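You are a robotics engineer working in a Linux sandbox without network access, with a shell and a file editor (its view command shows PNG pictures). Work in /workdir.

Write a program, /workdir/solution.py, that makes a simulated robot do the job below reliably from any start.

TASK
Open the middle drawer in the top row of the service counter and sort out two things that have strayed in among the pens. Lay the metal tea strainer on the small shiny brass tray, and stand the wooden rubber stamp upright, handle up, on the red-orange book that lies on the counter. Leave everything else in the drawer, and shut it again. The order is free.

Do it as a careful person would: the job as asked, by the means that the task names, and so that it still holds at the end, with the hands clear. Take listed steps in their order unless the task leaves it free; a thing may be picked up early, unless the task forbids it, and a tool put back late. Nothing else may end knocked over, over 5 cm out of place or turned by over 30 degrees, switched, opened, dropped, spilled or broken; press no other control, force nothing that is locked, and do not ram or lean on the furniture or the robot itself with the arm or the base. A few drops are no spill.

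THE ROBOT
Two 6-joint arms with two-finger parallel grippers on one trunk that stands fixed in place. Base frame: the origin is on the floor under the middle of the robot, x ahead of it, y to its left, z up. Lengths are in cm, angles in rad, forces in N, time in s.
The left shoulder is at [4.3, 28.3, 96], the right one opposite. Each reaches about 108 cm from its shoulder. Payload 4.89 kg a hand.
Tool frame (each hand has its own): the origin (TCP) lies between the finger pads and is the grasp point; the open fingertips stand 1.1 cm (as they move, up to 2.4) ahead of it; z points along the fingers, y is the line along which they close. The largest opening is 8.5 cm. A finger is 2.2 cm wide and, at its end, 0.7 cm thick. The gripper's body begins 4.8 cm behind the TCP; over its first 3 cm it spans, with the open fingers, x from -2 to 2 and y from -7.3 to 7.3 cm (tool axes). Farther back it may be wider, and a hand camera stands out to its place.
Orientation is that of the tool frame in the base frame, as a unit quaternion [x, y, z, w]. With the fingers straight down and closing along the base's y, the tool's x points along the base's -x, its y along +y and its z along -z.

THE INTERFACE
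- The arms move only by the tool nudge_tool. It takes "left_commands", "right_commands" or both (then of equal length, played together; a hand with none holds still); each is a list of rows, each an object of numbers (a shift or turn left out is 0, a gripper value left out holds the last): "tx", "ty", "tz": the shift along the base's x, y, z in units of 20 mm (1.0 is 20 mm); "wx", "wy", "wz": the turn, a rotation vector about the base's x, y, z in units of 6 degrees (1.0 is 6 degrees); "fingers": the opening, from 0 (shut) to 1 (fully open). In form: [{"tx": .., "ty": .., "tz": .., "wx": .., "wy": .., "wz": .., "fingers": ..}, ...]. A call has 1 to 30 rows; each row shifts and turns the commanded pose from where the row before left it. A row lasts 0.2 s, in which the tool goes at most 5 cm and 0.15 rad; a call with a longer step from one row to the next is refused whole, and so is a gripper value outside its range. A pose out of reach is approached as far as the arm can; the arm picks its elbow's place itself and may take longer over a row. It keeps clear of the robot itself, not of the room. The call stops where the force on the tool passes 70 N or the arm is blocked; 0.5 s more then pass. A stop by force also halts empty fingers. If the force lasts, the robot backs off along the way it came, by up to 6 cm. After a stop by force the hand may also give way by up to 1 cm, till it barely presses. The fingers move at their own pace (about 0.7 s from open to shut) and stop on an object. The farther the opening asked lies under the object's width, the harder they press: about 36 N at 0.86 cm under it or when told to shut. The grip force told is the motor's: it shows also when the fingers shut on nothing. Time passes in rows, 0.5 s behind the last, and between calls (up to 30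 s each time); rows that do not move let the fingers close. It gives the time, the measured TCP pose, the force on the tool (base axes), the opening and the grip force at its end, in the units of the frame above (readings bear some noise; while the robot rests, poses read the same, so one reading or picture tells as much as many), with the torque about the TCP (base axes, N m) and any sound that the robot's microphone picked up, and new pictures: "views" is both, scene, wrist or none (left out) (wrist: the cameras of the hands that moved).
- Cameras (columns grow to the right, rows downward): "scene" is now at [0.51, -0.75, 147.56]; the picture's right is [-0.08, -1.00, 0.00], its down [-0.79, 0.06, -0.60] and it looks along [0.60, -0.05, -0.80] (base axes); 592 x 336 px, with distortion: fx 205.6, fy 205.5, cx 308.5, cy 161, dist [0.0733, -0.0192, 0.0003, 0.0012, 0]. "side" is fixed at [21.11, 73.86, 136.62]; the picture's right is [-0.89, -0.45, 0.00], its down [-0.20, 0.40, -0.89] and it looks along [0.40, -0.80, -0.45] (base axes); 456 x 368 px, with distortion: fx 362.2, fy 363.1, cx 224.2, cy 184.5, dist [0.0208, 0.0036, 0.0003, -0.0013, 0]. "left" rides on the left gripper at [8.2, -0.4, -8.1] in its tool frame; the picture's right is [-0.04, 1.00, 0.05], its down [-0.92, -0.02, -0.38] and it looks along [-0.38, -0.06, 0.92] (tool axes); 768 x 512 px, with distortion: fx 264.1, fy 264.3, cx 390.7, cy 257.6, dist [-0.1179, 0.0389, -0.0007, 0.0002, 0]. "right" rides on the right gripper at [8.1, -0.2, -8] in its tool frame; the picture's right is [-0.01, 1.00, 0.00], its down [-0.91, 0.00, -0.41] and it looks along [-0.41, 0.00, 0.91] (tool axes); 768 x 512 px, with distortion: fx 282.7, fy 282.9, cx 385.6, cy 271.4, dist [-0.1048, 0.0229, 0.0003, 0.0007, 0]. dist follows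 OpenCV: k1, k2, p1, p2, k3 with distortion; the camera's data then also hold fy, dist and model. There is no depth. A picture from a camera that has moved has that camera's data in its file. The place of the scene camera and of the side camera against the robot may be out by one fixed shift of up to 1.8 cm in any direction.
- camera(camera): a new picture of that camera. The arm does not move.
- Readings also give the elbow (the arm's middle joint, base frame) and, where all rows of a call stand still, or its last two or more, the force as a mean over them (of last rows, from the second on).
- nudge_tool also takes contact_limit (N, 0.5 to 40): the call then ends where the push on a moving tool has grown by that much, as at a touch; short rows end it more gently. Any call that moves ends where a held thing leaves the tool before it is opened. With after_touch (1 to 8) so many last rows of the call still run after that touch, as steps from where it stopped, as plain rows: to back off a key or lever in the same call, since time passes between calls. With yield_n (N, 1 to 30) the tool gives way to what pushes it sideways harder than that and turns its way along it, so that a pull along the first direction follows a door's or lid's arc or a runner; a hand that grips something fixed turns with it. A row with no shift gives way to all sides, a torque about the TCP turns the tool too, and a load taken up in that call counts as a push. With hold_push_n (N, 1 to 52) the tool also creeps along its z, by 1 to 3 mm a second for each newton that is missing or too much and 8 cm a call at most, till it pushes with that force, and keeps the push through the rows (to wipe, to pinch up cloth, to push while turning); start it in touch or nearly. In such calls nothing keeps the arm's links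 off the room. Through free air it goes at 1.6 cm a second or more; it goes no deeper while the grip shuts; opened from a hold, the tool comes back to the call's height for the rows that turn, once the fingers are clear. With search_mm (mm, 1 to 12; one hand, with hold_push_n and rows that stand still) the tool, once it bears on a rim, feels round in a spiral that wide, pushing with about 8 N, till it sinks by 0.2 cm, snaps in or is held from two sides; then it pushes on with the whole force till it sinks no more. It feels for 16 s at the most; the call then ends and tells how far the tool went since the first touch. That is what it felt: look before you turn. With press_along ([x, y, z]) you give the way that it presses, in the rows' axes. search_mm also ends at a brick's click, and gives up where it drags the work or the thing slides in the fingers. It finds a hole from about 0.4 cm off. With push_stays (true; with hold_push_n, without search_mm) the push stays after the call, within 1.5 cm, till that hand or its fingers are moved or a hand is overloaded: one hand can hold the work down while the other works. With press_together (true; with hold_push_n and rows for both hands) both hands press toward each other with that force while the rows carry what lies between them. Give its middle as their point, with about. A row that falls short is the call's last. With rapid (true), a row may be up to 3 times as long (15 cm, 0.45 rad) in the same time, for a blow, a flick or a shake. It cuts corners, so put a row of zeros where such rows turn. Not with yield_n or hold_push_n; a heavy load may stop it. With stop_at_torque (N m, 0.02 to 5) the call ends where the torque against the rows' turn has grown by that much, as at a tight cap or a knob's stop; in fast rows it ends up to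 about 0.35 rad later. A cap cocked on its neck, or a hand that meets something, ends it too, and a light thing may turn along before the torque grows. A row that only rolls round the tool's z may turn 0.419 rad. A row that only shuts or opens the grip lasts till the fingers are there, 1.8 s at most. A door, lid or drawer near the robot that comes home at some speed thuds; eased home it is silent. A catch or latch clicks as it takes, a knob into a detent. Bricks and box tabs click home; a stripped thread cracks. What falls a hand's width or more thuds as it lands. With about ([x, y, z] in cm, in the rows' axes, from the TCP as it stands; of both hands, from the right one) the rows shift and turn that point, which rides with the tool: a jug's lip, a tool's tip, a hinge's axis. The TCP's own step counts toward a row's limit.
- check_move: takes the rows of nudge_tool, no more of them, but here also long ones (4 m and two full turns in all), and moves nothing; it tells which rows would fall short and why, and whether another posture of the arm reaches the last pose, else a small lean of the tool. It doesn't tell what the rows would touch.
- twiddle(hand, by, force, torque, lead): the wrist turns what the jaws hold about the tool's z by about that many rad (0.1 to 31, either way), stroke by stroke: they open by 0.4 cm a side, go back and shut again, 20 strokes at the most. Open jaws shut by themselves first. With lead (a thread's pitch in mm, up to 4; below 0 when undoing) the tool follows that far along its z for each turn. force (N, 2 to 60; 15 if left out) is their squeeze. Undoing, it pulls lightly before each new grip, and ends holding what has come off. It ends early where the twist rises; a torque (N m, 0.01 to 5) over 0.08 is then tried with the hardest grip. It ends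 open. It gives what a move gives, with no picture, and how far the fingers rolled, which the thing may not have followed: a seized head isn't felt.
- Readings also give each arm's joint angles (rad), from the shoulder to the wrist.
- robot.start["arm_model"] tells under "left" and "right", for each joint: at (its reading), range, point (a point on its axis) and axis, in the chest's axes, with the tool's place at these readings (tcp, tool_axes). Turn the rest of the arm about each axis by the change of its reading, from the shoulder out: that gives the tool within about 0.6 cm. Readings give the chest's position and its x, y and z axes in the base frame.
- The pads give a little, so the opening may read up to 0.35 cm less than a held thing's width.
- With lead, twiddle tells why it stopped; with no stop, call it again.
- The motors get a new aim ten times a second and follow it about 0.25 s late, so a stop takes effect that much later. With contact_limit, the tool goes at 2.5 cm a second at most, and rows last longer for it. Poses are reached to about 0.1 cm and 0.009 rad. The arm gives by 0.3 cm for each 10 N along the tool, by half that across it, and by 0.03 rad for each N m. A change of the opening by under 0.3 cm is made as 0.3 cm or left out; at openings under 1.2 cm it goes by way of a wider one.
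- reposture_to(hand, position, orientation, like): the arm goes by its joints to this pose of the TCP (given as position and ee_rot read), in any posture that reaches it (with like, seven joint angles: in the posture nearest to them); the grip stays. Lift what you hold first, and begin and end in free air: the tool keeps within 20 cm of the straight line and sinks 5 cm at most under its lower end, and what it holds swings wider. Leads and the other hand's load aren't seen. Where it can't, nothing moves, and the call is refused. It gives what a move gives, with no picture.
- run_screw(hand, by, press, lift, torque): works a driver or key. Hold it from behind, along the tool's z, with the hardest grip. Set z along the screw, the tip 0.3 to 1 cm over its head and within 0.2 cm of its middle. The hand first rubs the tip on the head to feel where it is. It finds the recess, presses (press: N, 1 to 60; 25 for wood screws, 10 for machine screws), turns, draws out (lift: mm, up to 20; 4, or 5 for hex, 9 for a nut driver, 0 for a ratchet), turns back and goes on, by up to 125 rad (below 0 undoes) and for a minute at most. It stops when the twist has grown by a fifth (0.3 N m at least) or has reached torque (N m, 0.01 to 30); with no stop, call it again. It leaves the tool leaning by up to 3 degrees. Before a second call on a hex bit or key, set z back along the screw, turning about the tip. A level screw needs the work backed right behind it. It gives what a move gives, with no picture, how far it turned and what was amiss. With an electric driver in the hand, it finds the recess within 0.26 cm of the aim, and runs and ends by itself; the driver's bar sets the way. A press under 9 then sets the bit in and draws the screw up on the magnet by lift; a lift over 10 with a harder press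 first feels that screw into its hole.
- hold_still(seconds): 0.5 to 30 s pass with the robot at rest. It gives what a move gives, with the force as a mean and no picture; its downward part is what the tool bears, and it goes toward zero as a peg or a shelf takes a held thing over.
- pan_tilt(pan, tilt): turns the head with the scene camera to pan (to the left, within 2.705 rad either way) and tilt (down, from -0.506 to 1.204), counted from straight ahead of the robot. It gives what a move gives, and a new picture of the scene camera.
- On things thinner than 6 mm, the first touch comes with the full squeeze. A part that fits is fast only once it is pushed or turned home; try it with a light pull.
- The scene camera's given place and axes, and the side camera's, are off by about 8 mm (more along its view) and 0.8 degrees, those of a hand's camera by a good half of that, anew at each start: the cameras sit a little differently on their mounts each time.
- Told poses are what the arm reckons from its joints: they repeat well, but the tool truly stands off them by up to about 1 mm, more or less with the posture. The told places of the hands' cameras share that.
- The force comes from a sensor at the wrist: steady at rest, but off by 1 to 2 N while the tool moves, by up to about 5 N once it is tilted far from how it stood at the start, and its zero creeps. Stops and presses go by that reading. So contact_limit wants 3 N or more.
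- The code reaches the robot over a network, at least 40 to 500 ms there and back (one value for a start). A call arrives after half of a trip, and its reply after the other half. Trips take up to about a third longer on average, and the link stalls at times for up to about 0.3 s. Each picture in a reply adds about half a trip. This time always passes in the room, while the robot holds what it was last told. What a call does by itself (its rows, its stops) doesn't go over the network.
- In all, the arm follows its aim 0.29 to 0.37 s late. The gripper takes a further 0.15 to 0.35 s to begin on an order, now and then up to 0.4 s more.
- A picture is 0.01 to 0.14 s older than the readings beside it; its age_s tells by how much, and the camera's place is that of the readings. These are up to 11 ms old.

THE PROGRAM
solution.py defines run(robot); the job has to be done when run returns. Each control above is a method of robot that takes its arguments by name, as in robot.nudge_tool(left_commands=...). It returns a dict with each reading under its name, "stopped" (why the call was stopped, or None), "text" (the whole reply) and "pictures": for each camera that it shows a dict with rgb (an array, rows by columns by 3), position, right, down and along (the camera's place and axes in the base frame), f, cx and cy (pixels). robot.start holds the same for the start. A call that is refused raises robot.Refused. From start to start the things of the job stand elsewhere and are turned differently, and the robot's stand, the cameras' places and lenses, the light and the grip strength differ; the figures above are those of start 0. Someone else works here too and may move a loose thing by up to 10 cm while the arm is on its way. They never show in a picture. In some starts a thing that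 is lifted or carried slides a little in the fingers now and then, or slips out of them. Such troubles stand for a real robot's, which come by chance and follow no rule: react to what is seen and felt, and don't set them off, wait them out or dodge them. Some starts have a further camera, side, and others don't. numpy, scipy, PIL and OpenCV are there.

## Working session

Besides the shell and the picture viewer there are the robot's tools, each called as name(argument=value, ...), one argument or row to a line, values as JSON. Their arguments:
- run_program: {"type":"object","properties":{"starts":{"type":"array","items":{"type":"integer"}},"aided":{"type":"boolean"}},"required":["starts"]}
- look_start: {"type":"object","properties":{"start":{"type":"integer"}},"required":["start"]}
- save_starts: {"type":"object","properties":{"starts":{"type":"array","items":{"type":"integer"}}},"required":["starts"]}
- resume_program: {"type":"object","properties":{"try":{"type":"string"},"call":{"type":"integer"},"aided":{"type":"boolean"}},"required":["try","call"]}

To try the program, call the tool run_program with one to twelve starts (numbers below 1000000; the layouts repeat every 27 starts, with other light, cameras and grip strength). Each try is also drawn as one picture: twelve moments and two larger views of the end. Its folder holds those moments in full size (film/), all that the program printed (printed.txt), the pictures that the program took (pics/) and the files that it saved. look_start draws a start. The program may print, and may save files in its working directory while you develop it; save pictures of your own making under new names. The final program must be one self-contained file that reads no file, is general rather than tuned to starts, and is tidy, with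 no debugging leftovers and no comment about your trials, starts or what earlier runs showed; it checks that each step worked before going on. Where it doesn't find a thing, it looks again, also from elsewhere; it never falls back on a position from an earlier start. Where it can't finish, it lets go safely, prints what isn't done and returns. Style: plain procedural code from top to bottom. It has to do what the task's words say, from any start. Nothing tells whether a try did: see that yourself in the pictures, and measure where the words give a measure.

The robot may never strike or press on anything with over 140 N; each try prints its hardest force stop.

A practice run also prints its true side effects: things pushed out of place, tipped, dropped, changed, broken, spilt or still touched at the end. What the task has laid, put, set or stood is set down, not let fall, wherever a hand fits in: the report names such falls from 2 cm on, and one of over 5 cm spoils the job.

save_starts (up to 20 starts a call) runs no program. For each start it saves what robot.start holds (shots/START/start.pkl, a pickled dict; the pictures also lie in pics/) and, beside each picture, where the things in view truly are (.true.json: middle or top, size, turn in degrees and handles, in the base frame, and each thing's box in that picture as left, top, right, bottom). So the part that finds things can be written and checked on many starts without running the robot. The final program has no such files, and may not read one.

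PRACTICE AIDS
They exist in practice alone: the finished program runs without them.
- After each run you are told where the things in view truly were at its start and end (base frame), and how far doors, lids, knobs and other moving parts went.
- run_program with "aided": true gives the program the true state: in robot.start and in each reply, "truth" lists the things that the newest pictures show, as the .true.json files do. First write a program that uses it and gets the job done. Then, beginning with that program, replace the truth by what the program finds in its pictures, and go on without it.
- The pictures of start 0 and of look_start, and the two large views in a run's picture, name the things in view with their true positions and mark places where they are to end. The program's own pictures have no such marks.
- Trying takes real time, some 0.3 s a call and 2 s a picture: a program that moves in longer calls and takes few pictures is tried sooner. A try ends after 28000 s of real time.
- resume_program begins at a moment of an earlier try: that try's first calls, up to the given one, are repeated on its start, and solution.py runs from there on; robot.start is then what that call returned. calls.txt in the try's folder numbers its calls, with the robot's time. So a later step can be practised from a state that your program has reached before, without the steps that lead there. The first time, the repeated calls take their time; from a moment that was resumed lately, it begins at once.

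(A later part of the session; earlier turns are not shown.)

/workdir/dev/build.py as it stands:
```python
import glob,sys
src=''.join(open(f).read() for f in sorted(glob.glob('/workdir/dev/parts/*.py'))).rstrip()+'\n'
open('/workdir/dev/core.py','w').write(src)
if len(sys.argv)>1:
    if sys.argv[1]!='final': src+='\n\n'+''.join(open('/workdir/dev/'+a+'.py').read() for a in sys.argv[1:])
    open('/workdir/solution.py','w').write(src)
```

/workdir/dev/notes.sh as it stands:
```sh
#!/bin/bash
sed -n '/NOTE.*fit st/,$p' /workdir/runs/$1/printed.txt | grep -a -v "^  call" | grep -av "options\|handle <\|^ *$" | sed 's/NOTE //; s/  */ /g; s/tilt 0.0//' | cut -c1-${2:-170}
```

```bash
cd /workdir && cat dev/parts/70_drawer.py dev/parts/75_things.py dev/parts/80_move.py dev/parts/90_run.py
```

```text
# ---------------------------------------------------------------- the drawer

def find_handle(job, pictures):
    """Takes how far the drawer stands out, and the counter's middle, from the handle; tells whether it shows."""
    poses = job["counter"] @ shift(HANDLE + grid(np.arange(-24, 1, 0.2), np.arange(-2, 2.1, 0.4), [0]).reshape(-1, 3))
    rough = poses[np.argmax(agreement(pictures, handle_outline(), poses, 0.15))]
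    pose, score = polish(pictures, handle_outline(), rough, (0.3, 0.3, 0.1, 0, 0, 0))
    note("handle", pose, score)
    keep("handle", job, pictures)
    if score > 0.3:
        x, y, _ = inside(job["counter"], pose[:3, 3])
        job["slid"], job["counter"] = HANDLE[0] - x, job["counter"] @ shift(y * Y)
    return score > 0.3


def look_at_handle(job):
    """Measures how far a nearly shut drawer stands out."""
    pictures = []
    for distance, yaw, lean in ((36, 0, 22), (28, 0, 42), (30, 30, 30), (30, -30, 30)):
        pictures += look(job, busy_first(job), [viewpoint(job["counter"], HANDLE - 3 * X, distance + more, yaw, lean - less)
                                                for more in (0, 6) for less in (0, 8, 16)])
        if len(pictures) > 1 and find_handle(job, pictures):
            return True
    return False


def handle_hold(job, slid, roll):
    """Tool poses on the handle: leaning under the counter's edge, more upright toward the robot's trunk."""
    slid = np.asarray(slid, float)
    lean = np.interp(slid, (8, 20), (38, 24))
    return job["counter"] @ shift(HANDLE - slid[..., None] * X) @ pointing(0, lean, roll) @ shift(-UP)


def wall_hold(job, slid, spot):
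    """Tool poses on the top edge of one of the drawer's sides; spot is the depth, the side and the lean."""
    depth, side, lean = spot
    place = np.array([depth, side * (DRAWER_INSIDE[2] + WALL / 2), WALL_TOP + 0.2])
    return job["counter"] @ shift(place - np.asarray(slid, float)[..., None] * X) @ pointing(0, lean)


def slide_options(job, goal):
    """Ways to slide the drawer toward the goal (hand, hold, how, how far out it gets), the best first."""
    slids = np.linspace(job["slid"], goal, int(abs(goal - job["slid"]) / 0.5) + 2)
    holds = [(handle_hold, roll) for roll in (90, -90)]
    holds += [(wall_hold, spot) for spot in itertools.product((8, 11, 15, 19), (1, -1), (0, 15))]
    options = []
    for hand, (hold, how) in itertools.product(HANDS, holds):
        space = alone(room(job, hand, ("drawer",)))
        poses = hold(job, slids, how)
        gaps = np.minimum(*(clearance(space, hand, poses @ shift(-back * UP), hand_balls(3.2)) for back in (0, 4)))
        count = np.argmax(np.append(gaps, 0) < 1)
        if count > 1:
            gain = abs(slids[count - 1] - job["slid"]) + 0.1 * min(gaps[:count].min(), 4)
            options.append((gain + 0.5 * (hand == job["hand"]), hand, hold, how, slids[count - 1]))
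    return [option[1:] for option in sorted(options, key=lambda option: -option[0])]


def slide_once(job, hand, hold, how, goal):
    """Grips the drawer at hold(job, slid, how), slides it to the goal and lets go; tells whether it got there."""
    grip = hold(job, job["slid"], how)
    if not take_over(job, hand):
        return False
    set_opening(job, hand, 3.2)
    if not travel(job, hand, grip @ shift(-4 * UP)):
        return False
    if glide(job, hand, grip, 0.6, contact_limit=8) and 0.5 < set_opening(job, hand, 0) < 1.8:
        give = shift((where(job, hand) - grip)[:3, 3])
        way = max(goal, 1.5) - job["slid"]
        poses = give @ hold(job, job["slid"] + way * ramp(abs(way) / 1.2), how)
        if follow(job, hand, poses, grip) and goal == 0:
            follow(job, hand, give @ hold(job, np.arange(1.3, -0.8, -0.2), how), poses[-1], contact_limit=16)
        slids = np.arange(0, TRAVEL + 1, 0.1)
        misses = (give @ hold(job, slids, how) - where(job, hand))[:, :3, 3]
        job["slid"] = slids[np.argmin(np.linalg.norm(misses, axis=1))]
    set_opening(job, hand, 2.8)
    glide(job, hand, where(job, hand) @ shift(-4 * UP), 1.2)
    return abs(job["slid"] - goal) < 1


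def slide_drawer(job, goal):
    """Slides the drawer to the goal: by its handle, and by its side where the handle is too near the robot."""
    failed = []
    for _ in range(7):
        if job["slid"] < 18 and not look_at_handle(job):
            return False
        if abs(job["slid"] - goal) < (1.5 if goal else 0.7):
            return True
        options = [option for option in slide_options(job, goal) if option[:3] not in failed]
        note("options", [(o[0], o[1].__name__, o[2], o[3]) for o in options[:3]])
        if not options:
            break
        if not slide_once(job, *options[0]):
            failed.append(options[0][:3])
    return False


# ---------------------------------------------------------------- looking for the stamp and the strainer

def outline_of(name, rest):
    return stamp_outline(rest) if name == "stamp" else strainer_outline(rest)


def look_over(job, centre, askew=0, load=None):
    """Pictures from four sides of the place round a point (in the counter's frame) in the drawer or on the counter."""
    pictures = []
    for x, y, lean in ((-8, 9, 2), (8, 9, 16), (8, -9, 16), (-8, -9, 2)):
        viewpoints = [viewpoint(job["counter"], centre + (x, y, 0), 31 + more, askew, lean + extra)
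                      for extra in (0, 10, -10, 20, -20, 30) for more in (0, 8)]
        pictures += look(job, busy_first(job) if load is None else [job["hand"]], viewpoints, load)
    return pictures


def counter_centres():
    return [np.array([20.0, y, 0]) for y in (0, -32, 32)]


def locate_base(job, name, load=None):
    """Looks for the book or the tray: first where it was last known to be, then over the rest of the counter."""
    centres = counter_centres()
    if name in job["things"]:
        centres.insert(0, inside(job["counter"], job["things"][name][:3, 3]) * (0.8, 1, 0))
    return any(find_base(job, name, look_over(job, centre, 0, load)) for centre in centres)


def surface_spots(job, centre):
    """A grid of points round the centre, on the drawer's floor or on whatever is uppermost on the counter."""
    offsets = np.arange(-22, 22, 0.7)
    spots = centre + grid(offsets, offsets, [0]).reshape(-1, 3)
    if centre[2] < 0:
        return spots
    for base, size in SIZE.items():
        over = np.abs(inside(job["things"][base], apply(job["counter"], spots))) < size / 2
        spots[over[:, 0] & over[:, 1], 2] = TOP[base]
    return spots[spots[:, 0] > 0]


def find_thing(job, name, pictures, centre):
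    """Finds the stamp or the strainer near the centre, however it lies; tells whether it did."""
    poses = spun(job["counter"], surface_spots(job, centre), np.arange(0, 360, 15 if name == "stamp" else 8))
    fits = []
    for rest in rests(name):
        pose, score = search(pictures, outline_of(name, rest), poses, 0.7)
        fits.append((score, pose @ rest))
        note("fit " + name, pose @ rest, score)
        if score > SURE[name]:
            break
    score, pose = max(fits, key=lambda fit: fit[0])
    keep("find " + name, job, pictures)
    if score > LIKELY[name]:
        job["things"][name] = pose
    return score > LIKELY[name]


def locate(job, name):
    """Looks for a thing: first where it was last known to be, then over the rest of drawer and counter."""
    drawer = np.array([np.mean(DRAWER_INSIDE[:2]) - job["slid"], 0, DRAWER_FLOOR])
    first = drawer
    if name in job["things"]:
        x, y, z = inside(job["counter"], job["things"][name][:3, 3])
        first = drawer if z < -SLAB else np.array([np.clip(x, 10, 24), y, 0])
    others = [drawer] * int(job["slid"] > 20) + counter_centres()
    for centre, askew in [(first, 0), (first, 25)] + [(centre, -15) for centre in others]:
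        pictures = look_over(job, centre, askew)
        if len(pictures) < 2:
            continue
        if centre is drawer:
            for other in GOES_ON.keys() - job["things"].keys() - {name}:
                find_thing(job, other, pictures, centre)
        else:
            for base in SIZE:
                find_base(job, base, pictures)
        if find_thing(job, name, pictures, centre):
            return True
    return False


def still_there(job, name, pictures):
    """Whether close pictures show the thing where it is thought to be; they also refine its place."""
    pose = job["things"][name]
    lie = shift(-pose[:3, 3]) @ pose
    outline = posed(lie, lid_outline(SIZE[name])) if name in SIZE else outline_of(name, lie)
    place, score = polish(pictures, outline, shift(pose[:3, 3]), (0.4, 0.4, 0, 0, 0, 2))
    note("still " + name, place @ lie, score)
    keep("still " + name, job, pictures)
    if score > STILL[name]:
        job["things"][name] = place @ lie
    return score > STILL[name]


# ---------------------------------------------------------------- choosing how to take a thing and where to put it

def grips(name):
    """Where a thing can be held: tool poses in its frame, its width there, the opening to come with, and a cost."""
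    if name == "stamp":
        parts = [(KNOB_HEIGHT * UP, np.arange(0, 180, 15), [0], 2.7, 5.2, 1.8, 0)]
    else:
        parts = [(-0.9 * X, [0], (-12, 0, 12), 1.6, 3.8, 1.2, 0), (-3 * X, [0], (-12, 0, 12), 1.6, 3.8, 0.9, 0.6),
                 (RING_AT * X, np.arange(-45, 46, 15), (-12, 0, 12), 6.4, 8.5, 1.8, 0.8)]
    for spot, yaws, tips, width, opening, depth, cost in parts:
        yaw, tip, lean, roll = grid(yaws, tips, np.arange(-90, 91, 10), (0, 180)).reshape(-1, 4).T
        poses = shift(spot) @ turn(np.outer(yaw, UP)) @ turn(np.outer(tip, X)) @ pointing(0, lean, roll)
        yield poses @ shift((depth - pad_advance(width)) * UP), width, opening, cost + np.abs(tip) / 15


def pose_costs(space, hand, poses, width, opening):
    """How awkward it is to close or open the fingers at each pose and to come and go; infinite if it can't be done."""
    shape = np.vstack([hand_balls(opening), hand_balls(width)[hand_balls(width)[:, 2] > 0]])
    costs = np.full(len(poses), np.inf)
    good = (np.abs(poses[:, 2, 1]) < 0.4) & (poses[:, 2, 2] < 0.01)
    for back in (0, 4, APPROACH):
        good[good] = clearance(space, hand, poses[good] @ shift(-back * UP), shape) > 0.35
    roomy = clearance(space, hand, poses[good], shape[shape[:, 2] < -1.5])
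    slack = arm_balls(hand, poses[good])[1]
    costs[good] = 3 * (1 + poses[good, 2, 2]) + np.maximum(2.2 - roomy, 0) ** 2 + 0.3 * np.maximum(3 - slack, 0)
    return costs


def places(job, name, pose):
    """Poses in which the thing, now at this pose, may end on its base, and their costs."""
    if name == "stamp":
        spots, yaws, rest = grid((-5, -2.5, 0, 2.5, 5), (-2.5, 0, 2.5), [0]), np.arange(0, 360, 15), np.eye(4)
    else:
        spots, yaws = grid([0], (-1.5, 0, 1.5), [0]), np.add.outer((0, 180), (0, -10, 10, -20, 20)).ravel()
        rest = rests(name)[int(pose[2, 2] < 0)]
    base = job["things"][GOES_ON[name]] @ shift(TOP[GOES_ON[name]] * UP)
    poses = spun(base, spots, yaws)
    askew = np.abs(poses[:, :3, 0] @ base[:3, 1]) * (name == "strainer")
    return poses @ rest, 0.5 * np.linalg.norm(poses[:, :3, 3] - base[:3, 3], axis=1) + askew


def set_downs(job, name, hand, pose, grip):
    """Costs and tool poses for setting down the thing that is gripped at this pose, the best first."""
    poses, costs = places(job, name, pose)
    tools = poses @ grip["pose"]
    costs += pose_costs(alone(room(job, hand, (name,))), hand, tools, grip["width"], grip["opening"])
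    _, slack, rolls = arm_balls(hand, shift(HOVER * UP) @ tools)
    costs += np.where(slack > 0, 0.2 * np.abs(rolls - arm_balls(hand, (pose @ grip["pose"])[None])[2]), np.inf)
    return [(costs[i], tools[i]) for i in np.argsort(costs)[:6] if np.isfinite(costs[i])]


def lifted(tool):
    return shift(2 * UP) @ tool @ shift(-3 * UP)


def load_of(name, grip):
    return moved_balls(np.linalg.inv(grip["pose"]), BALLS[name])


def plan_move(job, name, failed):
    """The best hand and grip with which the thing can be both taken and put on its base, or None."""
    pose = job["things"][name]
    takes, plans = [], []
    for hand, (poses, width, opening, costs) in itertools.product(HANDS, grips(name)):
        space, tools = alone(room(job, hand, (name,))), pose @ poses
        costs = costs + pose_costs(space, hand, tools, width, opening) + 0.2 * (hand != job["hand"])
        costs[clearance(space, hand, lifted(tools), hand_balls(width)) < 0.5] = np.inf
        for old_hand, old in failed:
            costs += 1.5 * (old_hand == hand) * (np.abs(poses - old["pose"]).max((1, 2)) < 0.5)
        takes += [(cost, hand, {"pose": own, "width": width, "opening": opening})
                  for cost, own in zip(costs, poses) if np.isfinite(cost)]
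    for cost, hand, grip in sorted(takes, key=lambda take: take[0]):
        if sum(plan[0] < cost + 0.5 for plan in plans) > 8:
            break
        plans += [(cost + more, hand, grip, tool) for more, tool in set_downs(job, name, hand, pose, grip)[:1]]
    for cost, hand, grip, tool in sorted(plans, key=lambda plan: plan[0])[:12]:
        shape = np.vstack([hand_balls(grip["width"]), load_of(name, grip)])
        space = alone(room(job, hand, (name,)))
        if plan_route(job, hand, lifted(pose @ grip["pose"]), shift(HOVER * UP) @ tool, shape, space) is not None:
            note("plan", name, hand, cost, grip["width"], pose @ grip["pose"], tool, len(takes), len(plans))
            return hand, grip
    note("no plan", name, len(takes), len(plans))
    return None


# ---------------------------------------------------------------- putting a thing away

def holding(job, hand):
    return job["now"][hand + "_width"] > 0.12


def let_go(job, hand, grip):
    set_opening(job, hand, grip["opening"])
    glide(job, hand, where(job, hand) @ shift(-APPROACH * UP), 1.2)


def pick_up(job, name, hand, grip):
    """Closes in on the thing, checking on the way that it is still there, and lifts it; tells whether it is held."""
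    if not take_over(job, hand):
        return False
    set_opening(job, hand, grip["opening"])
    ready = job["things"][name] @ grip["pose"] @ shift(-APPROACH * UP)
    if not travel(job, hand, ready):
        return False
    for back in (3.5, 0):
        if not (still_there(job, name, [take_picture(job, hand)])
                and glide(job, hand, job["things"][name] @ grip["pose"] @ shift(-back * UP), 0.5, contact_limit=5)):
            glide(job, hand, ready, 1.2)
            return False
    if abs(set_opening(job, hand, 0) - grip["width"]) > 0.8:
        let_go(job, hand, grip)
        return False
    glide(job, hand, lifted(where(job, hand)), 0.8)
    return True


def lower(job, hand, tool):
    """Lowers the held thing toward the tool pose until it is felt to touch down."""
    if glide(job, hand, shift(1.5 * UP) @ tool, 0.5, contact_limit=4):
        glide(job, hand, shift(-3 * UP) @ tool, 0.2, contact_limit=4)


def carry(job, name, hand, grip, origin):
    """Brings the held thing over its base, once that is seen in place; gives the tool pose to set it down, or None."""
    base, load = GOES_ON[name], load_of(name, grip)
    for _ in range(3):
        for _, tool in set_downs(job, name, hand, origin, grip):
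            if holding(job, hand) and travel(job, hand, shift(HOVER * UP) @ tool, load):
                break
        else:
            return None
        if still_there(job, base, [take_picture(job, hand, load)]):
            return tool
        if not locate_base(job, base, load):
            return None
    return None


def put_down(job, name, hand, grip):
    """Sets the held thing on its base, or failing that back where it was. Notes where it will have ended."""
    origin = job["things"].pop(name)
    tool = carry(job, name, hand, grip, origin)
    if tool is None and holding(job, hand):
        tool = origin @ grip["pose"]
        travel(job, hand, lifted(tool), load_of(name, grip))
    if holding(job, hand):
        lower(job, hand, tool)
    pose = where(job, hand) @ np.linalg.inv(grip["pose"])
    if holding(job, hand):
        let_go(job, hand, grip)
    else:
        print(f"The {name} slipped out of the fingers.")
        x, _, z = inside(job["counter"], pose[:3, 3])
        pose = shift((DRAWER_FLOOR * (x < 0) - z) * UP) @ pose
    job["things"][name] = pose


def is_put_away(job, name):
    base = GOES_ON[name]
    pose = np.linalg.inv(job["things"][base]) @ job["things"][name]
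    within = (np.abs(apply(pose, BALLS[name][:, :3])) < SIZE[base] / 2)[:, :2].all()
    return within and (name != "stamp" or pose[2, 2] > 0.97)


def put_away(job, name):
    """Moves the thing to its base until the pictures show it there; tells whether they do."""
    failed = []
    found = name in job["things"] or locate(job, name)
    for _ in range(8):
        if not found or is_put_away(job, name):
            break
        plan = plan_move(job, name, failed)
        if plan is None:
            break
        if pick_up(job, name, *plan):
            put_down(job, name, *plan)
        else:
            failed.append(plan)
        found = locate(job, name)
    return found and is_put_away(job, name)


# ---------------------------------------------------------------- the job

def work(job, undone):
    """Does the steps in turn and strikes each off once it is seen to be done."""
    if not (survey(job) and measure_counter(job)):
        print("The counter wasn't found.")
        return
    for base in SIZE:
        if not (find_base(job, base, job["album"]["left"] + job["album"]["right"]) or locate_base(job, base)):
            print(f"The {base} wasn't found.")
            return
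    if slide_drawer(job, TRAVEL) or job["slid"] > 20:
        for name in list(GOES_ON) * 2:
            if name in undone and put_away(job, name):
                del undone[name]
    job["things"] = {name: pose for name, pose in job["things"].items() if pose[2, 3] > job["counter"][2, 3] - SLAB}
    if slide_drawer(job, 0):
        del undone["drawer"]


def run(robot):
    job = {"robot": robot, "now": robot.start, "hand": "right", "counter": None, "slid": 8.0, "things": {},
           "mounts": {}, "album": {hand: [] for hand in HANDS}}
    undone = {"stamp": "standing the stamp on the book", "strainer": "laying the strainer on the tray",
              "drawer": "shutting the drawer"}
    try:
        work(job, undone)
        for hand in busy_first(job):
            park(job, hand)
    except robot.Refused as refusal:
        print(f"The robot refused a move: {refusal}")
    print("Not done: " + ", ".join(undone.values()) + "." if undone else "All done.")
```

```bash
cd /workdir && cat dev/logs.py dev/mock.py dev/mont.py dev/cases.py dev/t15.py; du -sh runs; df -h /workdir | tail -1
```

```text
import sys,pickle; sys.path.insert(0,'/workdir/dev')
import core
from core import *
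from mont import mont
core.note=lambda *a:None; core.keep=lambda *a:None
np.set_printoptions(precision=2,suppress=True,linewidth=200)
def true_counter(D):
    h,c=np.array(D['handles'][0]),np.array(D['centre']); a=unit((c-h)*[1,1,0])
    C=shift(h+a*(D['now']+3.6)+15.7*UP); C[:3,:3]=np.array([a,np.cross(UP,a),UP]).T
    return C
def yaw_of(P): return np.degrees(np.arctan2(P[1,0],P[0,0]))
class Run:
    def __init__(s,d):
        s.d=d; s.start,s.log,s.kept=pickle.load(open((d if '/' in d else '/workdir/runs/'+d)+'/log.pkl','rb'))
        Ds=[t for r in [s.start]+[r for _,_,r in s.log if r] for t in r.get('truth') or [] if t['name']=='middle top drawer']
        if Ds:
            a,b=min(Ds,key=lambda D:D['now']),max(Ds,key=lambda D:D['now'])
            s.C=true_counter(a)
            if b['now']-a['now']>20:
                v=unit((np.array(a['centre'])-b['handles'][0])*[1,1,0]); s.C[:3,:3]=np.array([v,np.cross(UP,v),UP]).T
    def pic(s,i,mounts=None):
        n,kw,r=s.log[i]; name=kw['camera']
        now=[q for m,_,q in s.log[:i] if q and m in('nudge_tool','pan_tilt','hold_still')][-1]
        p=prepare(name,r['pictures'][name],now); p['index']=i; p['truth']={t['name']:t for t in r.get('truth') or []}
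        if mounts: p['pose']=p['told']@mounts.get(name,np.eye(4))
        for h in HANDS: blank_out(p,whole_arm(now,h))
        return p
    def get(s,tag,k=0):
        _,st,T,m,idx=[x for x in s.kept if x[0]==tag][k]
        return st,T,m,[s.pic(i,m) for i in idx]
def draw(p,outline,pose,im=None,col=(0,255,0),S=2):
    if im is None: im=cv2.resize(p['rgb'][...,::-1],None,fx=S,fy=S,interpolation=cv2.INTER_CUBIC)
    at,_,_,sh=project_outline(p,outline,pose[None])
    for q in at[0][sh[0]]:
        if abs(q).max()<5000: cv2.circle(im,tuple(np.round(((q+.5)*S-.5)*4).astype(int).tolist()),4,col,-1,cv2.LINE_AA,2)
    return im
def crop(p,im,point,r,S=2):
    c=((pixels(p,point)+.5)*S).astype(int); c=np.clip(c,0,[im.shape[1],im.shape[0]])
    im=cv2.copyMakeBorder(im,r,r,r,r,cv2.BORDER_CONSTANT); return im[c[1]:c[1]+2*r,c[0]:c[0]+2*r]
def true_pose(T,name):
    t=T[{'stamp':'rubber stamp','strainer':'tea strainer','book':'book','tray':'brass tray'}[name]]
    if name=='tray':
        c=np.array(t['centre'])-.7*UP if 'centre' in t else np.array(t['top'])-.4*UP
        return shift(c)@turn(t['yaw']*UP)
    if name=='book': return shift([*t['centre'][:2],t['foot_top_z'][0]])@turn((t['yaw']+90)*UP)
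    if name=='stamp': return shift([*t['centre'][:2],t['foot_top_z'][0]])@turn(t['yaw']*UP)
    return shift(t['centre'])@turn(t['yaw']*UP)@turn(-13.7*Y)
def all_runs(*pre):
    import glob
    return sorted(sum([glob.glob('/workdir/runs/%s_*'%p) for p in pre],[]),key=lambda d:int(d.split('start')[-1])%27)
"""offline crash test: kinematic robot that replays the nearest logged picture"""
import os,sys,pickle,numpy as np
os.environ['OFFLINE']='1'
from scipy.spatial.transform import Rotation as R
class Mock:
    class Refused(Exception): pass
    def __init__(s,f):
        s.start,s.log,_=pickle.load(open(f,'rb')); s.now={k:v for k,v in s.start.items() if k not in('pictures','truth')}
        s.shut=[r for n,kw,r in s.log if n=='nudge_tool' and r and any(v[0].get('fingers',1)==0 for k,v in kw.items() if k.endswith('commands'))]
    def rep(s,**k):
        s.now=dict(s.now,stopped=None,text=''); return dict(s.now,**k)
    def nudge_tool(s,**kw):
        s.now=dict(s.now)
        for h in('left','right'):
            rows=kw.get(h+'_commands',[])
            assert len(rows)<=30
            for r in rows:
                t=np.array([r.get(k,0) for k in('tx','ty','tz')])*2; w=np.radians([6*r.get(k,0) for k in('wx','wy','wz')])
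                assert np.linalg.norm(t)<=5 and np.linalg.norm(w)<=.15,(t,w)
                s.now[h+'_position']=list(np.round(s.now[h+'_position']+t,3).tolist()); s.now[h+'_ee_rot']=list((R.from_rotvec(w)*R.from_quat(s.now[h+'_ee_rot'])).as_quat())
                if 'fingers' in r:
                    s.now[h+'_width']=r['fingers']*8.53
                    if r['fingers']==0:
                        s.now[h+'_width']=min(s.shut,key=lambda q:np.linalg.norm(np.subtract(q[h+'_position'],s.now[h+'_position'])))[h+'_width'] if s.shut else 1.16
                s.now['time_s']=round(s.now['time_s']+.2,1)
        return s.rep()
    def check_move(s,**kw): return {'text':''}
    def pan_tilt(s,**kw): return s.rep()
    def hold_still(s,**kw): return s.rep()
    def camera(s,camera):
        c=[r for n,kw,r in s.log if n=='camera' and kw['camera']==camera]
        if camera!='scene':
            M=R.from_quat(s.now[camera+'_ee_rot']).as_matrix(); p=s.now[camera+'_position']+M@[8,0,-8]; a=M@[-.4,0,.91]
            c.sort(key=lambda r:np.linalg.norm(r['pictures'][camera]['position']-p)+20*np.linalg.norm(r['pictures'][camera]['along']-a))
        return c[0]
if __name__=='__main__':
    sys.path.insert(0,'/workdir'); import solution
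    solution.run(Mock(sys.argv[1]+'/log.pkl'))
import sys, cv2, numpy as np
def mont(files, cols, out, scale=1.0, labels=None, crop=None):
    ims=[]
    for i,f in enumerate(files):
        im=cv2.imread(f) if isinstance(f,str) else f.copy()
        if crop: im=im[crop[1]:crop[3],crop[0]:crop[2]]
        if scale!=1: im=cv2.resize(im,None,fx=scale,fy=scale,interpolation=cv2.INTER_AREA if scale<1 else cv2.INTER_CUBIC)
        im=np.ascontiguousarray(im)
        if labels is not None:
            cv2.putText(im,str(labels[i]),(4,18),0,0.6,(0,0,0),3);cv2.putText(im,str(labels[i]),(4,18),0,0.6,(255,255,255),1)
        ims.append(im)
    h=max(i.shape[0] for i in ims); w=max(i.shape[1] for i in ims)
    rows=(len(ims)+cols-1)//cols
    M=np.zeros((rows*h,cols*w,3),np.uint8)
    for i,im in enumerate(ims):
        r,c=divmod(i,cols); M[r*h:r*h+im.shape[0],c*w:c*w+im.shape[1]]=im
    cv2.imwrite(out,M)
from logs import *
import os
F='/workdir/dev/cases.pkl'
C=pickle.load(open(F,'rb')) if os.path.exists(F) else {}
if __name__=='__main__':
    for d in all_runs(*sys.argv[1:]):
        s=int(d.split('start')[-1])%27
        if s in C: continue
        r=Run(d); T=[k[2] for k in r.kept if k[0] in('inside','find stamp','find strainer')][0]
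        back=shift((T['middle top drawer']['now']-39.2)*r.C[:3,0])
        C[s]=dict(counter=r.C,slid=39.2,hand='right',now={k:v for k,v in r.start.items() if k not in('pictures','truth')},things={n:(back if n in GOES_ON else np.eye(4))@true_pose(T,n) for n in BOXES})
    pickle.dump(C,open(F,'wb')); print(sorted(C))
from cases import *
import time
def show(*a):
    if a[0]=='plan':
        _,n,h,c,w,g,t,nt,npl=a; l=lambda P:round(np.degrees(np.arccos(-P[2,2]-1e-9)))
        sp=alone(room(job,h,(n,))); sh=hand_balls({2.7:5.2,1.6:3.8,6.4:8.5}[w])
        print(n,h,'cost %.1f'%c,w,'lean',l(g),'gap %.1f'%clearance(sp,h,g[None],sh[sh[:,2]<-1.5])[0],'at',inside(job['things'][GOES_ON[n]],t[:3,3])[:2].round(1),nt,npl,end=' ')
    else: print(*a,end=' ')
core.note=show
if __name__=='__main__':
  for s,job in sorted(C.items()):
    print(s,end=': ')
    for n in GOES_ON:
        t=time.time(); plan_move(job,n,[]); print('%.1fs'%(time.time()-t),end=' | ')
        if n=='stamp': job['things'][n]=job['things']['book']@shift(2.4*UP)
    print()
1.3G	runs
/dev/vda        252G  2.9G   79G   4% /
```

```bash
cd /workdir && python3 dev/build.py debug && tail -3 solution.py
```

```text
    if not _os.environ.get('OFFLINE'):
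        _pk.dump((robot.start, _STATE['log'], _STATE['kept']), open('log.pkl', 'wb'))
        print(' ' * 2500)
```

run_program(
  starts=[0,6,8,9,10,11,22,23,24,25,26],
  aided=true,
)

```text
start 0: the program ran to its end; ended at 261 s after 157 calls; force stops 0; side effects: none; picture: runs/012_start0/film.png
truly, at the start (base frame, cm): middle top drawer middle [90.3, 0.8, 61.7], slid to 0.0 (shut 0.0, open 40.0); book middle [97.3, 17.7, 85.8], turned -81.0 degrees; brass tray top [97.1, -18.6, 85.0], turned -47.0 degrees
truly, at the end (base frame, cm): middle top drawer middle [90.3, 0.8, 61.7], slid to 0.0 (shut 0.0, open 40.0); rubber stamp middle [96.6, 17.0, 91.1], turned -142.0 degrees; book middle [97.3, 17.7, 85.8], turned -104.0 degrees; tea strainer middle [96.4, -17.8, 87.4], turned 153.0 degrees; brass tray top [97.1, -18.6, 85.0], turned -47.0 degrees
truly, parts that move: middle top drawer slides from 0 (shut) to 400 (open) mm: 0 at the start, 0 to 391.7 on the way, 0 at the end; cover of slow sundays turns from 0 (shut) to 178 (open) degrees: -0 at the start, -0 to -0 on the way, -0 at the end; middle second drawer slides from 0 (shut) to 400 (open) mm: 0 at the start, 0 to 0 on the way, 0 at the end; left top drawer slides from 0 (shut) to 400 (open) mm: 43.6 at the start, 43.6 to 43.6 on the way, 43.6 at the end; towel warmer door turns from 0 (shut) to 110 (open) degrees: 0 at the start, 0 to 0 on the way, 0 at the end; towel warmer switch turns from 0 (shut) to 44 (open) degrees: 0 at the start, 0 to 0 on the way, 0 at the end; ink pad lid turns from 0 (shut) to 120 (open) degrees: -0 at the start, -0 to -0 on the way, -0 at the end; right top drawer slides from 0 (shut) to 400 (open) mm: 69.4 at the start, 69.4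 to 69.4 on the way, 69.4 at the end

start 6: the program ran to its end; ended at 281 s after 156 calls; force stops 0; side effects: none; picture: runs/012_start6/film.png
truly, at the start (base frame, cm): middle top drawer middle [95.6, 22.7, 62.8], slid to 0.0 (shut 0.0, open 40.0); book middle [105.7, 39.4, 86.8], turned -91.0 degrees; brass tray top [95.5, -15.2, 86.1], turned -76.0 degrees
truly, at the end (base frame, cm): middle top drawer middle [95.6, 22.7, 62.8], slid to 0.0 (shut 0.0, open 40.0); rubber stamp middle [106.1, 39.4, 92.2], turned 164.0 degrees; book middle [105.7, 39.4, 86.8], turned -64.0 degrees; tea strainer middle [95.6, -15.1, 88.4], turned 110.0 degrees; brass tray top [95.5, -15.2, 86.1], turned -76.0 degrees
truly, parts that move: middle top drawer slides from 0 (shut) to 400 (open) mm: 0 at the start, 0 to 392.8 on the way, 0 at the end; cover of slow sundays turns from 0 (shut) to 178 (open) degrees: -0 at the start, -0 to -0 on the way, -0 at the end; middle second drawer slides from 0 (shut) to 400 (open) mm: 0 at the start, 0 to 0 on the way, 0 at the end; towel warmer door turns from 0 (shut) to 110 (open) degrees: 0 at the start, 0 to 0 on the way, 0 at the end; ink pad lid turns from 0 (shut) to 120 (open) degrees: -0 at the start, -0 to -0 on the way, -0 at the end; towel warmer switch turns from 0 (shut) to 44 (open) degrees: 0 at the start, 0 to 0 on the way, 0 at the end; right top drawer slides from 0 (shut) to 400 (open) mm: 0 at the start, 0 to 0 on the way, 0 at the end

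start 8: the program ran to its end; ended at 252 s after 154 calls; force stops 0; side effects: none; picture: runs/012_start8/film.png
truly, at the start (base frame, cm): middle top drawer middle [93.0, -42.1, 61.3], slid to 5.95 (shut 0.0, open 40.0); book middle [108.2, -22.3, 85.3], turned -96.0 degrees; brass tray top [96.2, -79.8, 84.6], turned 152.0 degrees
truly, at the end (base frame, cm): middle top drawer middle [98.9, -42.1, 61.3], slid to 0.0 (shut 0.0, open 40.0); rubber stamp middle [108.4, -22.4, 90.7], turned 143.0 degrees; book middle [108.2, -22.3, 85.3], turned -83.0 degrees; tea strainer middle [96.1, -79.5, 87.0], turned 158.0 degrees; brass tray top [96.2, -79.8, 84.6], turned 152.0 degrees
truly, parts that move: middle top drawer slides from 0 (shut) to 400 (open) mm: 59.5 at the start, -0 to 394.8 on the way, 0 at the end; middle second drawer slides from 0 (shut) to 400 (open) mm: 0 at the start, 0 to 0 on the way, 0 at the end; cover of slow sundays turns from 0 (shut) to 178 (open) degrees: -0 at the start, -0 to -0 on the way, -0 at the end; towel warmer door turns from 0 (shut) to 110 (open) degrees: 0 at the start, 0 to 0 on the way, 0 at the end; towel warmer switch turns from 0 (shut) to 44 (open) degrees: 0 at the start, 0 to 0 on the way, 0 at the end; right top drawer slides from 0 (shut) to 400 (open) mm: 0 at the start, 0 to 0 on the way, 0 at the end; ink pad lid turns from 0 (shut) to 120 (open) degrees: -0 at the start, -0 to -0 on the way, -0 at the end; left top drawer slides from 0 (shut) to 400 (open) mm: 0 at the start, 0 to 0 on the way, 0 at the end

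start 9: the program ran to its end; ended at 265 s after 160 calls; force stops 0; side effects: none; picture: runs/012_start9/film.png
truly, at the start (base frame, cm): middle top drawer middle [88.5, 2.0, 62.2], slid to 0.0 (shut 0.0, open 40.0); book middle [95.4, 20.9, 86.2], turned -88.0 degrees; brass tray top [84.1, -4.8, 85.5], turned 140.0 degrees
truly, at the end (base frame, cm): middle top drawer middle [88.5, 2.0, 62.2], slid to 0.0 (shut 0.0, open 40.0); rubber stamp middle [95.6, 20.9, 91.6], turned 16.0 degrees; book middle [95.4, 20.9, 86.2], turned -71.0 degrees; tea strainer middle [84.1, -4.2, 87.8], turned 139.0 degrees; brass tray top [84.1, -4.8, 85.5], turned 140.0 degrees
truly, parts that move: middle top drawer slides from 0 (shut) to 400 (open) mm: 0 at the start, 0 to 389.9 on the way, 0 at the end; cover of slow sundays turns from 0 (shut) to 178 (open) degrees: -0 at the start, -0 to -0 on the way, -0 at the end; middle second drawer slides from 0 (shut) to 400 (open) mm: 73.3 at the start, 73.3 to 73.3 on the way, 73.3 at the end; towel warmer door turns from 0 (shut) to 110 (open) degrees: 0 at the start, 0 to 0 on the way, 0 at the end; right top drawer slides from 0 (shut) to 400 (open) mm: 0 at the start, 0 to 0 on the way, 0 at the end; left top drawer slides from 0 (shut) to 400 (open) mm: 0 at the start, 0 to 0 on the way, 0 at the end

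start 10: the program ran to its end; ended at 300 s after 174 calls; force stops 0; side effects: none; picture: runs/012_start10/film.png
truly, at the start (base frame, cm): middle top drawer middle [84.7, -10.5, 62.5], slid to 3.33 (shut 0.0, open 40.0); rubber stamp middle [78.9, -13.3, 62.7], turned -56.0 degrees; book middle [104.0, -3.5, 86.5], turned -117.0 degrees; brass tray top [65.9, -38.7, 85.8], turned -106.0 degrees; brass tray middle [65.9, -38.7, 86.1], turned -106.0 degrees
truly, at the end (base frame, cm): middle top drawer middle [87.3, -12.7, 62.5], slid to 0.0 (shut 0.0, open 40.0); rubber stamp middle [103.0, -5.8, 91.9], turned -57.0 degrees; book middle [104.0, -3.5, 86.5], turned -115.0 degrees; tea strainer middle [66.4, -37.2, 88.1], turned -88.0 degrees; brass tray top [65.9, -38.7, 85.8], turned -106.0 degrees
truly, parts that move: middle top drawer slides from 0 (shut) to 400 (open) mm: 33.3 at the start, -0 to 394 on the way, 0 at the end; middle second drawer slides from 0 (shut) to 400 (open) mm: 59 at the start, 59 to 59 on the way, 59 at the end; cover of slow sundays turns from 0 (shut) to 178 (open) degrees: -0 at the start, -0 to -0 on the way, -0 at the end; towel warmer door turns from 0 (shut) to 110 (open) degrees: 0 at the start, 0 to 0 on the way, 0 at the end; towel warmer switch turns from 0 (shut) to 44 (open) degrees: 0 at the start, 0 to 0 on the way, 0 at the end; right top drawer slides from 0 (shut) to 400 (open) mm: 0 at the start, 0 to 0 on the way, 0 at the end; ink pad lid turns from 0 (shut) to 120 (open) degrees: -0 at the start, -0 to -0 on the way, -0 at the end; left top drawer slides from 0 (shut) to 400 (open) mm: 79.1 at the start, 79.1 to 79.1 on the way, 79.1 at the end

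start 11: the program ran to its end; ended at 261 s after 155 calls; force stops 0; side effects: none; picture: runs/012_start11/film.png
truly, at the start (base frame, cm): middle top drawer middle [81.7, -13.9, 62.2], slid to 5.7 (shut 0.0, open 40.0); book middle [98.5, 0.4, 86.2], turned -86.0 degrees; tea strainer middle [78.5, -33.2, 60.9], turned 163.0 degrees; brass tray top [80.3, -45.4, 85.5], turned 170.0 degrees; brass tray middle [80.3, -45.4, 85.8], turned 170.0 degrees
truly, at the end (base frame, cm): middle top drawer middle [87.3, -14.6, 62.2], slid to 0.0 (shut 0.0, open 40.0); rubber stamp middle [98.7, 0.3, 91.6], turned 93.0 degrees; book middle [98.5, 0.4, 86.2], turned -78.0 degrees; tea strainer middle [79.9, -46.2, 87.9], turned 163.0 degrees; brass tray top [80.3, -45.4, 85.5], turned 170.0 degrees
truly, parts that move: middle top drawer slides from 0 (shut) to 400 (open) mm: 57 at the start, -0 to 394.7 on the way, 0 at the end; cover of slow sundays turns from 0 (shut) to 178 (open) degrees: -0 at the start, -0 to -0 on the way, -0 at the end; middle second drawer slides from 0 (shut) to 400 (open) mm: 0 at the start, 0 to 0 on the way, 0 at the end; left top drawer slides from 0 (shut) to 400 (open) mm: 0 at the start, 0 to 0 on the way, 0 at the end; towel warmer door turns from 0 (shut) to 110 (open) degrees: 0 at the start, 0 to 0 on the way, 0 at the end; towel warmer switch turns from 0 (shut) to 44 (open) degrees: 0 at the start, 0 to 0 on the way, 0 at the end; right top drawer slides from 0 (shut) to 400 (open) mm: 57.5 at the start, 57.5 to 57.5 on the way, 57.5 at the end

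start 22: the program ran to its end; ended at 301 s after 158 calls; force stops 0; side effects: none; picture: runs/012_start22/film.png
truly, at the start (base frame, cm): middle top drawer middle [84.6, -5.9, 63.0], slid to 4.14 (shut 0.0, open 40.0); book middle [97.0, 11.0, 87.0], turned -93.0 degrees; brass tray top [87.5, -37.6, 86.2], turned 117.0 degrees; brass tray middle [87.5, -37.6, 86.5], turned 117.0 degrees
truly, at the end (base frame, cm): middle top drawer middle [88.8, -5.8, 63.0], slid to 0.03 (shut 0.0, open 40.0); rubber stamp middle [97.0, 11.1, 92.3], turned -167.0 degrees; book middle [97.0, 11.0, 87.0], turned -91.0 degrees; tea strainer middle [87.6, -37.9, 88.6], turned 116.0 degrees; brass tray top [87.6, -37.6, 86.2], turned 117.0 degrees
truly, parts that move: middle top drawer slides from 0 (shut) to 400 (open) mm: 41.4 at the start, 0.3 to 391.5 on the way, 0.3 at the end; cover of slow sundays turns from 0 (shut) to 178 (open) degrees: -0 at the start, -0 to -0 on the way, -0 at the end; middle second drawer slides from 0 (shut) to 400 (open) mm: 48.7 at the start, 48.7 to 48.7 on the way, 48.7 at the end; towel warmer door turns from 0 (shut) to 110 (open) degrees: 0 at the start, 0 to 0 on the way, 0 at the end; lamp button slides from 0 (shut) to 2 (open) mm: -0 at the start, -0 to -0 on the way, -0 at the end; towel warmer switch turns from 0 (shut) to 44 (open) degrees: 0 at the start, 0 to 0 on the way, 0 at the end; right top drawer slides from 0 (shut) to 400 (open) mm: 0 at the start, 0 to 0 on the way, 0 at the end

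start 23: the program ran to its end; ended at 281 s after 160 calls; force stops 0; side effects: none; picture: runs/012_start23/film.png
truly, at the start (base frame, cm): middle top drawer middle [83.3, 2.5, 62.6], slid to 0.0 (shut 0.0, open 40.0); book middle [91.8, 22.0, 86.7], turned -84.0 degrees; brass tray top [73.7, -9.8, 85.9], turned 160.0 degrees; brass tray middle [73.7, -9.8, 86.2], turned 160.0 degrees
truly, at the end (base frame, cm): middle top drawer middle [83.3, 2.5, 62.6], slid to 0.01 (shut 0.0, open 40.0); rubber stamp middle [92.1, 21.8, 92.0], turned -143.0 degrees; book middle [91.8, 22.0, 86.7], turned -72.0 degrees; tea strainer middle [73.1, -8.5, 88.3], turned 160.0 degrees; brass tray top [73.7, -9.8, 85.9], turned 160.0 degrees
truly, parts that move: middle top drawer slides from 0 (shut) to 400 (open) mm: 0 at the start, 0 to 392.8 on the way, 0.1 at the end; cover of slow sundays turns from 0 (shut) to 178 (open) degrees: -0 at the start, -0 to -0 on the way, -0 at the end; middle second drawer slides from 0 (shut) to 400 (open) mm: 0 at the start, 0 to 0 on the way, 0 at the end; towel warmer door turns from 0 (shut) to 110 (open) degrees: 0 at the start, 0 to 0 on the way, 0 at the end; towel warmer switch turns from 0 (shut) to 44 (open) degrees: 0 at the start, 0 to 0 on the way, 0 at the end; left top drawer slides from 0 (shut) to 400 (open) mm: 0 at the start, 0 to 0 on the way, 0 at the end

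start 24: the program ran to its end; ended at 265 s after 159 calls; force stops 0; side effects: none; picture: runs/012_start24/film.png
truly, at the start (base frame, cm): middle top drawer middle [85.6, -4.2, 63.0], slid to 0.0 (shut 0.0, open 40.0); book middle [91.7, 14.7, 87.0], turned -94.0 degrees; brass tray top [97.8, -14.1, 86.3], turned 97.0 degrees; cover of slow sundays middle [91.7, 14.5, 88.3], turned to -0.0 degrees (shut 0.0, open 178.0)
truly, at the end (base frame, cm): middle top drawer middle [85.6, -4.2, 63.0], slid to 0.0 (shut 0.0, open 40.0); rubber stamp middle [91.8, 14.7, 92.4], turned 10.0 degrees; book middle [91.7, 14.7, 87.0], turned -82.0 degrees; tea strainer middle [97.3, -13.5, 88.6], turned 111.0 degrees; brass tray top [97.8, -14.1, 86.3], turned 97.0 degrees
truly, parts that move: middle top drawer slides from 0 (shut) to 400 (open) mm: 0 at the start, 0 to 395.9 on the way, 0 at the end; cover of slow sundays turns from 0 (shut) to 178 (open) degrees: -0 at the start, -0 to -0 on the way, -0 at the end; towel warmer switch turns from 0 (shut) to 44 (open) degrees: 0 at the start, 0 to 0 on the way, 0 at the end; middle second drawer slides from 0 (shut) to 400 (open) mm: 35.2 at the start, 35.2 to 35.2 on the way, 35.2 at the end; left top drawer slides from 0 (shut) to 400 (open) mm: 71.9 at the start, 71.9 to 71.9 on the way, 71.9 at the end; towel warmer door turns from 0 (shut) to 110 (open) degrees: 0 at the start, 0 to 0 on the way, 0 at the end; ink pad lid turns from 0 (shut) to 120 (open) degrees: -0 at the start, -0 to -0 on the way, -0 at the end; right top drawer slides from 0 (shut) to 400 (open) mm: 43.1 at the start, 43.1 to 43.1 on the way, 43.1 at the end

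start 25: the program ran to its end; ended at 289 s after 163 calls; force stops 0; side effects: none; picture: runs/012_start25/film.png
truly, at the start (base frame, cm): middle top drawer middle [82.3, -10.4, 62.8], slid to 0.0 (shut 0.0, open 40.0); book middle [91.1, 5.5, 86.8], turned -99.0 degrees; brass tray top [88.7, -24.9, 86.0], turned -84.0 degrees; cover of slow sundays middle [91.0, 5.3, 88.1], turned to -0.0 degrees (shut 0.0, open 178.0)
truly, at the end (base frame, cm): middle top drawer middle [82.3, -10.4, 62.8], slid to 0.0 (shut 0.0, open 40.0); rubber stamp middle [91.1, 5.5, 92.1], turned 19.0 degrees; book middle [91.1, 5.5, 86.8], turned -95.0 degrees; tea strainer middle [88.4, -24.0, 88.4], turned 98.0 degrees; brass tray top [88.7, -24.9, 86.0], turned -84.0 degrees
truly, parts that move: middle top drawer slides from 0 (shut) to 400 (open) mm: 0 at the start, 0 to 395.5 on the way, 0 at the end; cover of slow sundays turns from 0 (shut) to 178 (open) degrees: -0 at the start, -0 to -0 on the way, -0 at the end; middle second drawer slides from 0 (shut) to 400 (open) mm: 0 at the start, 0 to 0 on the way, 0 at the end; towel warmer door turns from 0 (shut) to 110 (open) degrees: 0 at the start, 0 to 0 on the way, 0 at the end; towel warmer switch turns from 0 (shut) to 44 (open) degrees: 0 at the start, 0 to 0 on the way, 0 at the end; ink pad lid turns from 0 (shut) to 120 (open) degrees: -0 at the start, -0 to -0 on the way, -0 at the end; left top drawer slides from 0 (shut) to 400 (open) mm: 49.7 at the start, 49.7 to 49.7 on the way, 49.7 at the end

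start 26: the program ran to its end; ended at 292 s after 158 calls; force stops 0; side effects: none; picture: runs/012_start26/film.png
truly, at the start (base frame, cm): middle top drawer middle [81.6, 3.9, 61.5], slid to 6.96 (shut 0.0, open 40.0); book middle [93.1, 23.6, 85.5], turned -100.0 degrees; tea strainer middle [73.1, -10.9, 60.2], turned 92.0 degrees; brass tray top [92.7, -14.3, 84.8], turned 116.0 degrees; brass tray middle [92.7, -14.3, 85.1], turned 116.0 degrees
truly, at the end (base frame, cm): middle top drawer middle [88.5, 4.6, 61.5], slid to 0.0 (shut 0.0, open 40.0); rubber stamp middle [93.4, 23.5, 90.9], turned 35.0 degrees; book middle [93.1, 23.6, 85.5], turned -80.0 degrees; tea strainer middle [92.6, -13.7, 87.2], turned -66.0 degrees; brass tray top [92.7, -14.3, 84.8], turned 116.0 degrees
truly, parts that move: middle top drawer slides from 0 (shut) to 400 (open) mm: 69.6 at the start, -0 to 395.2 on the way, 0 at the end; cover of slow sundays turns from 0 (shut) to 178 (open) degrees: -0 at the start, -0 to -0 on the way, -0 at the end; towel warmer switch turns from 0 (shut) to 44 (open) degrees: 0 at the start, 0 to 0 on the way, 0 at the end; middle second drawer slides from 0 (shut) to 400 (open) mm: 0 at the start, 0 to 0 on the way, 0 at the end; towel warmer door turns from 0 (shut) to 110 (open) degrees: 0 at the start, 0 to 0 on the way, 0 at the end; lamp button slides from 0 (shut) to 2 (open) mm: -0 at the start, -0 to -0 on the way, -0 at the end; ink pad lid turns from 0 (shut) to 120 (open) degrees: -0 at the start, -0 to -0 on the way, -0 at the end; right top drawer slides from 0 (shut) to 400 (open) mm: 0 at the start, 0 to 0 on the way, 0 at the end
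```

```bash
cd /workdir && for s in 0 6 8 9 10 11 22 23 24 25 26; do echo "== $s"; dev/notes.sh 012_start$s 130 | grep -a "still\|plan\|no route\|slip\|done\|CRASH\|cpu" | sed 's/TRUE.*//' | awk '{printf "%s | ", $0} END {print ""}' | sed 's/<[^>]*>//g' | cut -c1-420; done
```

```text
== 0
68 plan stamp left 1.89 2.70   17 15  | 72 still stamp  0.39  | 74 still stamp  0.28  | 82 still book  0.72  | 98 plan strainer right 1.18 1.60   561 30  | 104 still strainer  0.57  | 106 still strainer  0.57  | 113 still tray  0.76  | All done. | cpu 16.0 | 
== 6
67 plan stamp left 1.27 2.70   224 76  | 71 still stamp  0.45  | 73 still stamp  0.38  | 80 still book  0.85  | 96 plan strainer left 2.54 6.40   31 14  | 102 still strainer  0.62  | 104 still strainer  0.63  | 112 still tray  0.77  | All done. | cpu 16.6 | 
== 8
65 plan stamp right 2.00 2.70   26 20  | 69 still stamp  0.45  | 71 still stamp  0.39  | 78 still book  0.67  | 94 plan strainer right 1.55 6.40   38 15  | 100 still strainer  0.45  | 102 still strainer  0.40  | 111 still tray  0.75  | All done. | cpu 17.3 | 
== 9
69 plan stamp left 0.59 2.70   342 42  | 75 still stamp  0.55  | 77 still stamp  0.54  | 84 still book  0.73  | 101 plan strainer left 1.68 6.40   108 15  | 107 still strainer  0.64  | 109 still strainer  0.60  | 117 still tray  0.76  | All done. | cpu 16.6 | 
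== 10
80 plan stamp right 3.87 2.70   361 93  | 86 still stamp  0.46  | 88 still stamp  0.48  | 95 still book  0.85  | 113 plan strainer left 1.53 1.60   75 16  | 119 still strainer  0.59  | 121 still strainer  0.57  | 130 still tray  0.81  | 147 no plan strainer 0 0  | 147 no plan strainer 0 0  | Not done: laying the strainer on the tray. | cpu 19.2 | 
== 11
68 plan stamp right 1.41 2.70   43 26  | 72 still stamp  0.44  | 74 still stamp  0.42  | 81 still book  0.74  | 99 plan strainer right 4.17 6.40   5 3  | 103 still strainer  0.54  | 105 still strainer  0.58  | 113 still tray  0.69  | All done. | cpu 18.5 | 
== 22
68 plan stamp left 1.08 2.70   209 62  | 74 still stamp  0.44  | 76 still stamp  0.46  | 83 still book  0.68  | 100 plan strainer right 0.47 1.60   315 9 | 106 still strainer  0.50  | 108 still strainer  0.53  | 116 still tray  0.72  | All done. | cpu 15.9 | 
== 23
73 plan stamp left 0.11 2.70   161 9  | 77 still stamp  0.50  | 79 still stamp  0.54  | 87 still book  0.76  | 103 plan strainer left 2.44 6.40   43 20  | 109 still strainer  0.63  | 111 still strainer  0.61  | 119 still tray  0.51  | All done. | cpu 16.3 | 
== 24
71 plan stamp left 0.52 2.70   205 17  | 77 still stamp  0.30  | 79 still stamp  0.30  | 86 still book  0.71  | 102 plan strainer right 1.87 6.40   400 41  | 108 still strainer  0.59  | 110 still strainer  0.57  | 117 still tray  0.62  | All done. | cpu 19.0 | 
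== 25
71 plan stamp left 0.87 2.70   117 32  | 77 still stamp  0.52  | 79 still stamp  0.50  | 86 still book  0.74  | 102 plan strainer right 0.52 1.60   311 1 | 108 still strainer  0.62  | 110 still strainer  0.67  | 117 still tray  0.69  | All done. | cpu 17.2 | 
== 26
68 plan stamp left 0.50 2.70   343 32  | 74 still stamp  0.62  | 76 still stamp  0.67  | 83 still book  0.73  | 99 plan strainer right 2.05 6.40   130 23  | 105 still strainer  0.64  | 107 still strainer  0.56  | 115 still tray  0.66  | All done. | cpu 16.2 | 
```

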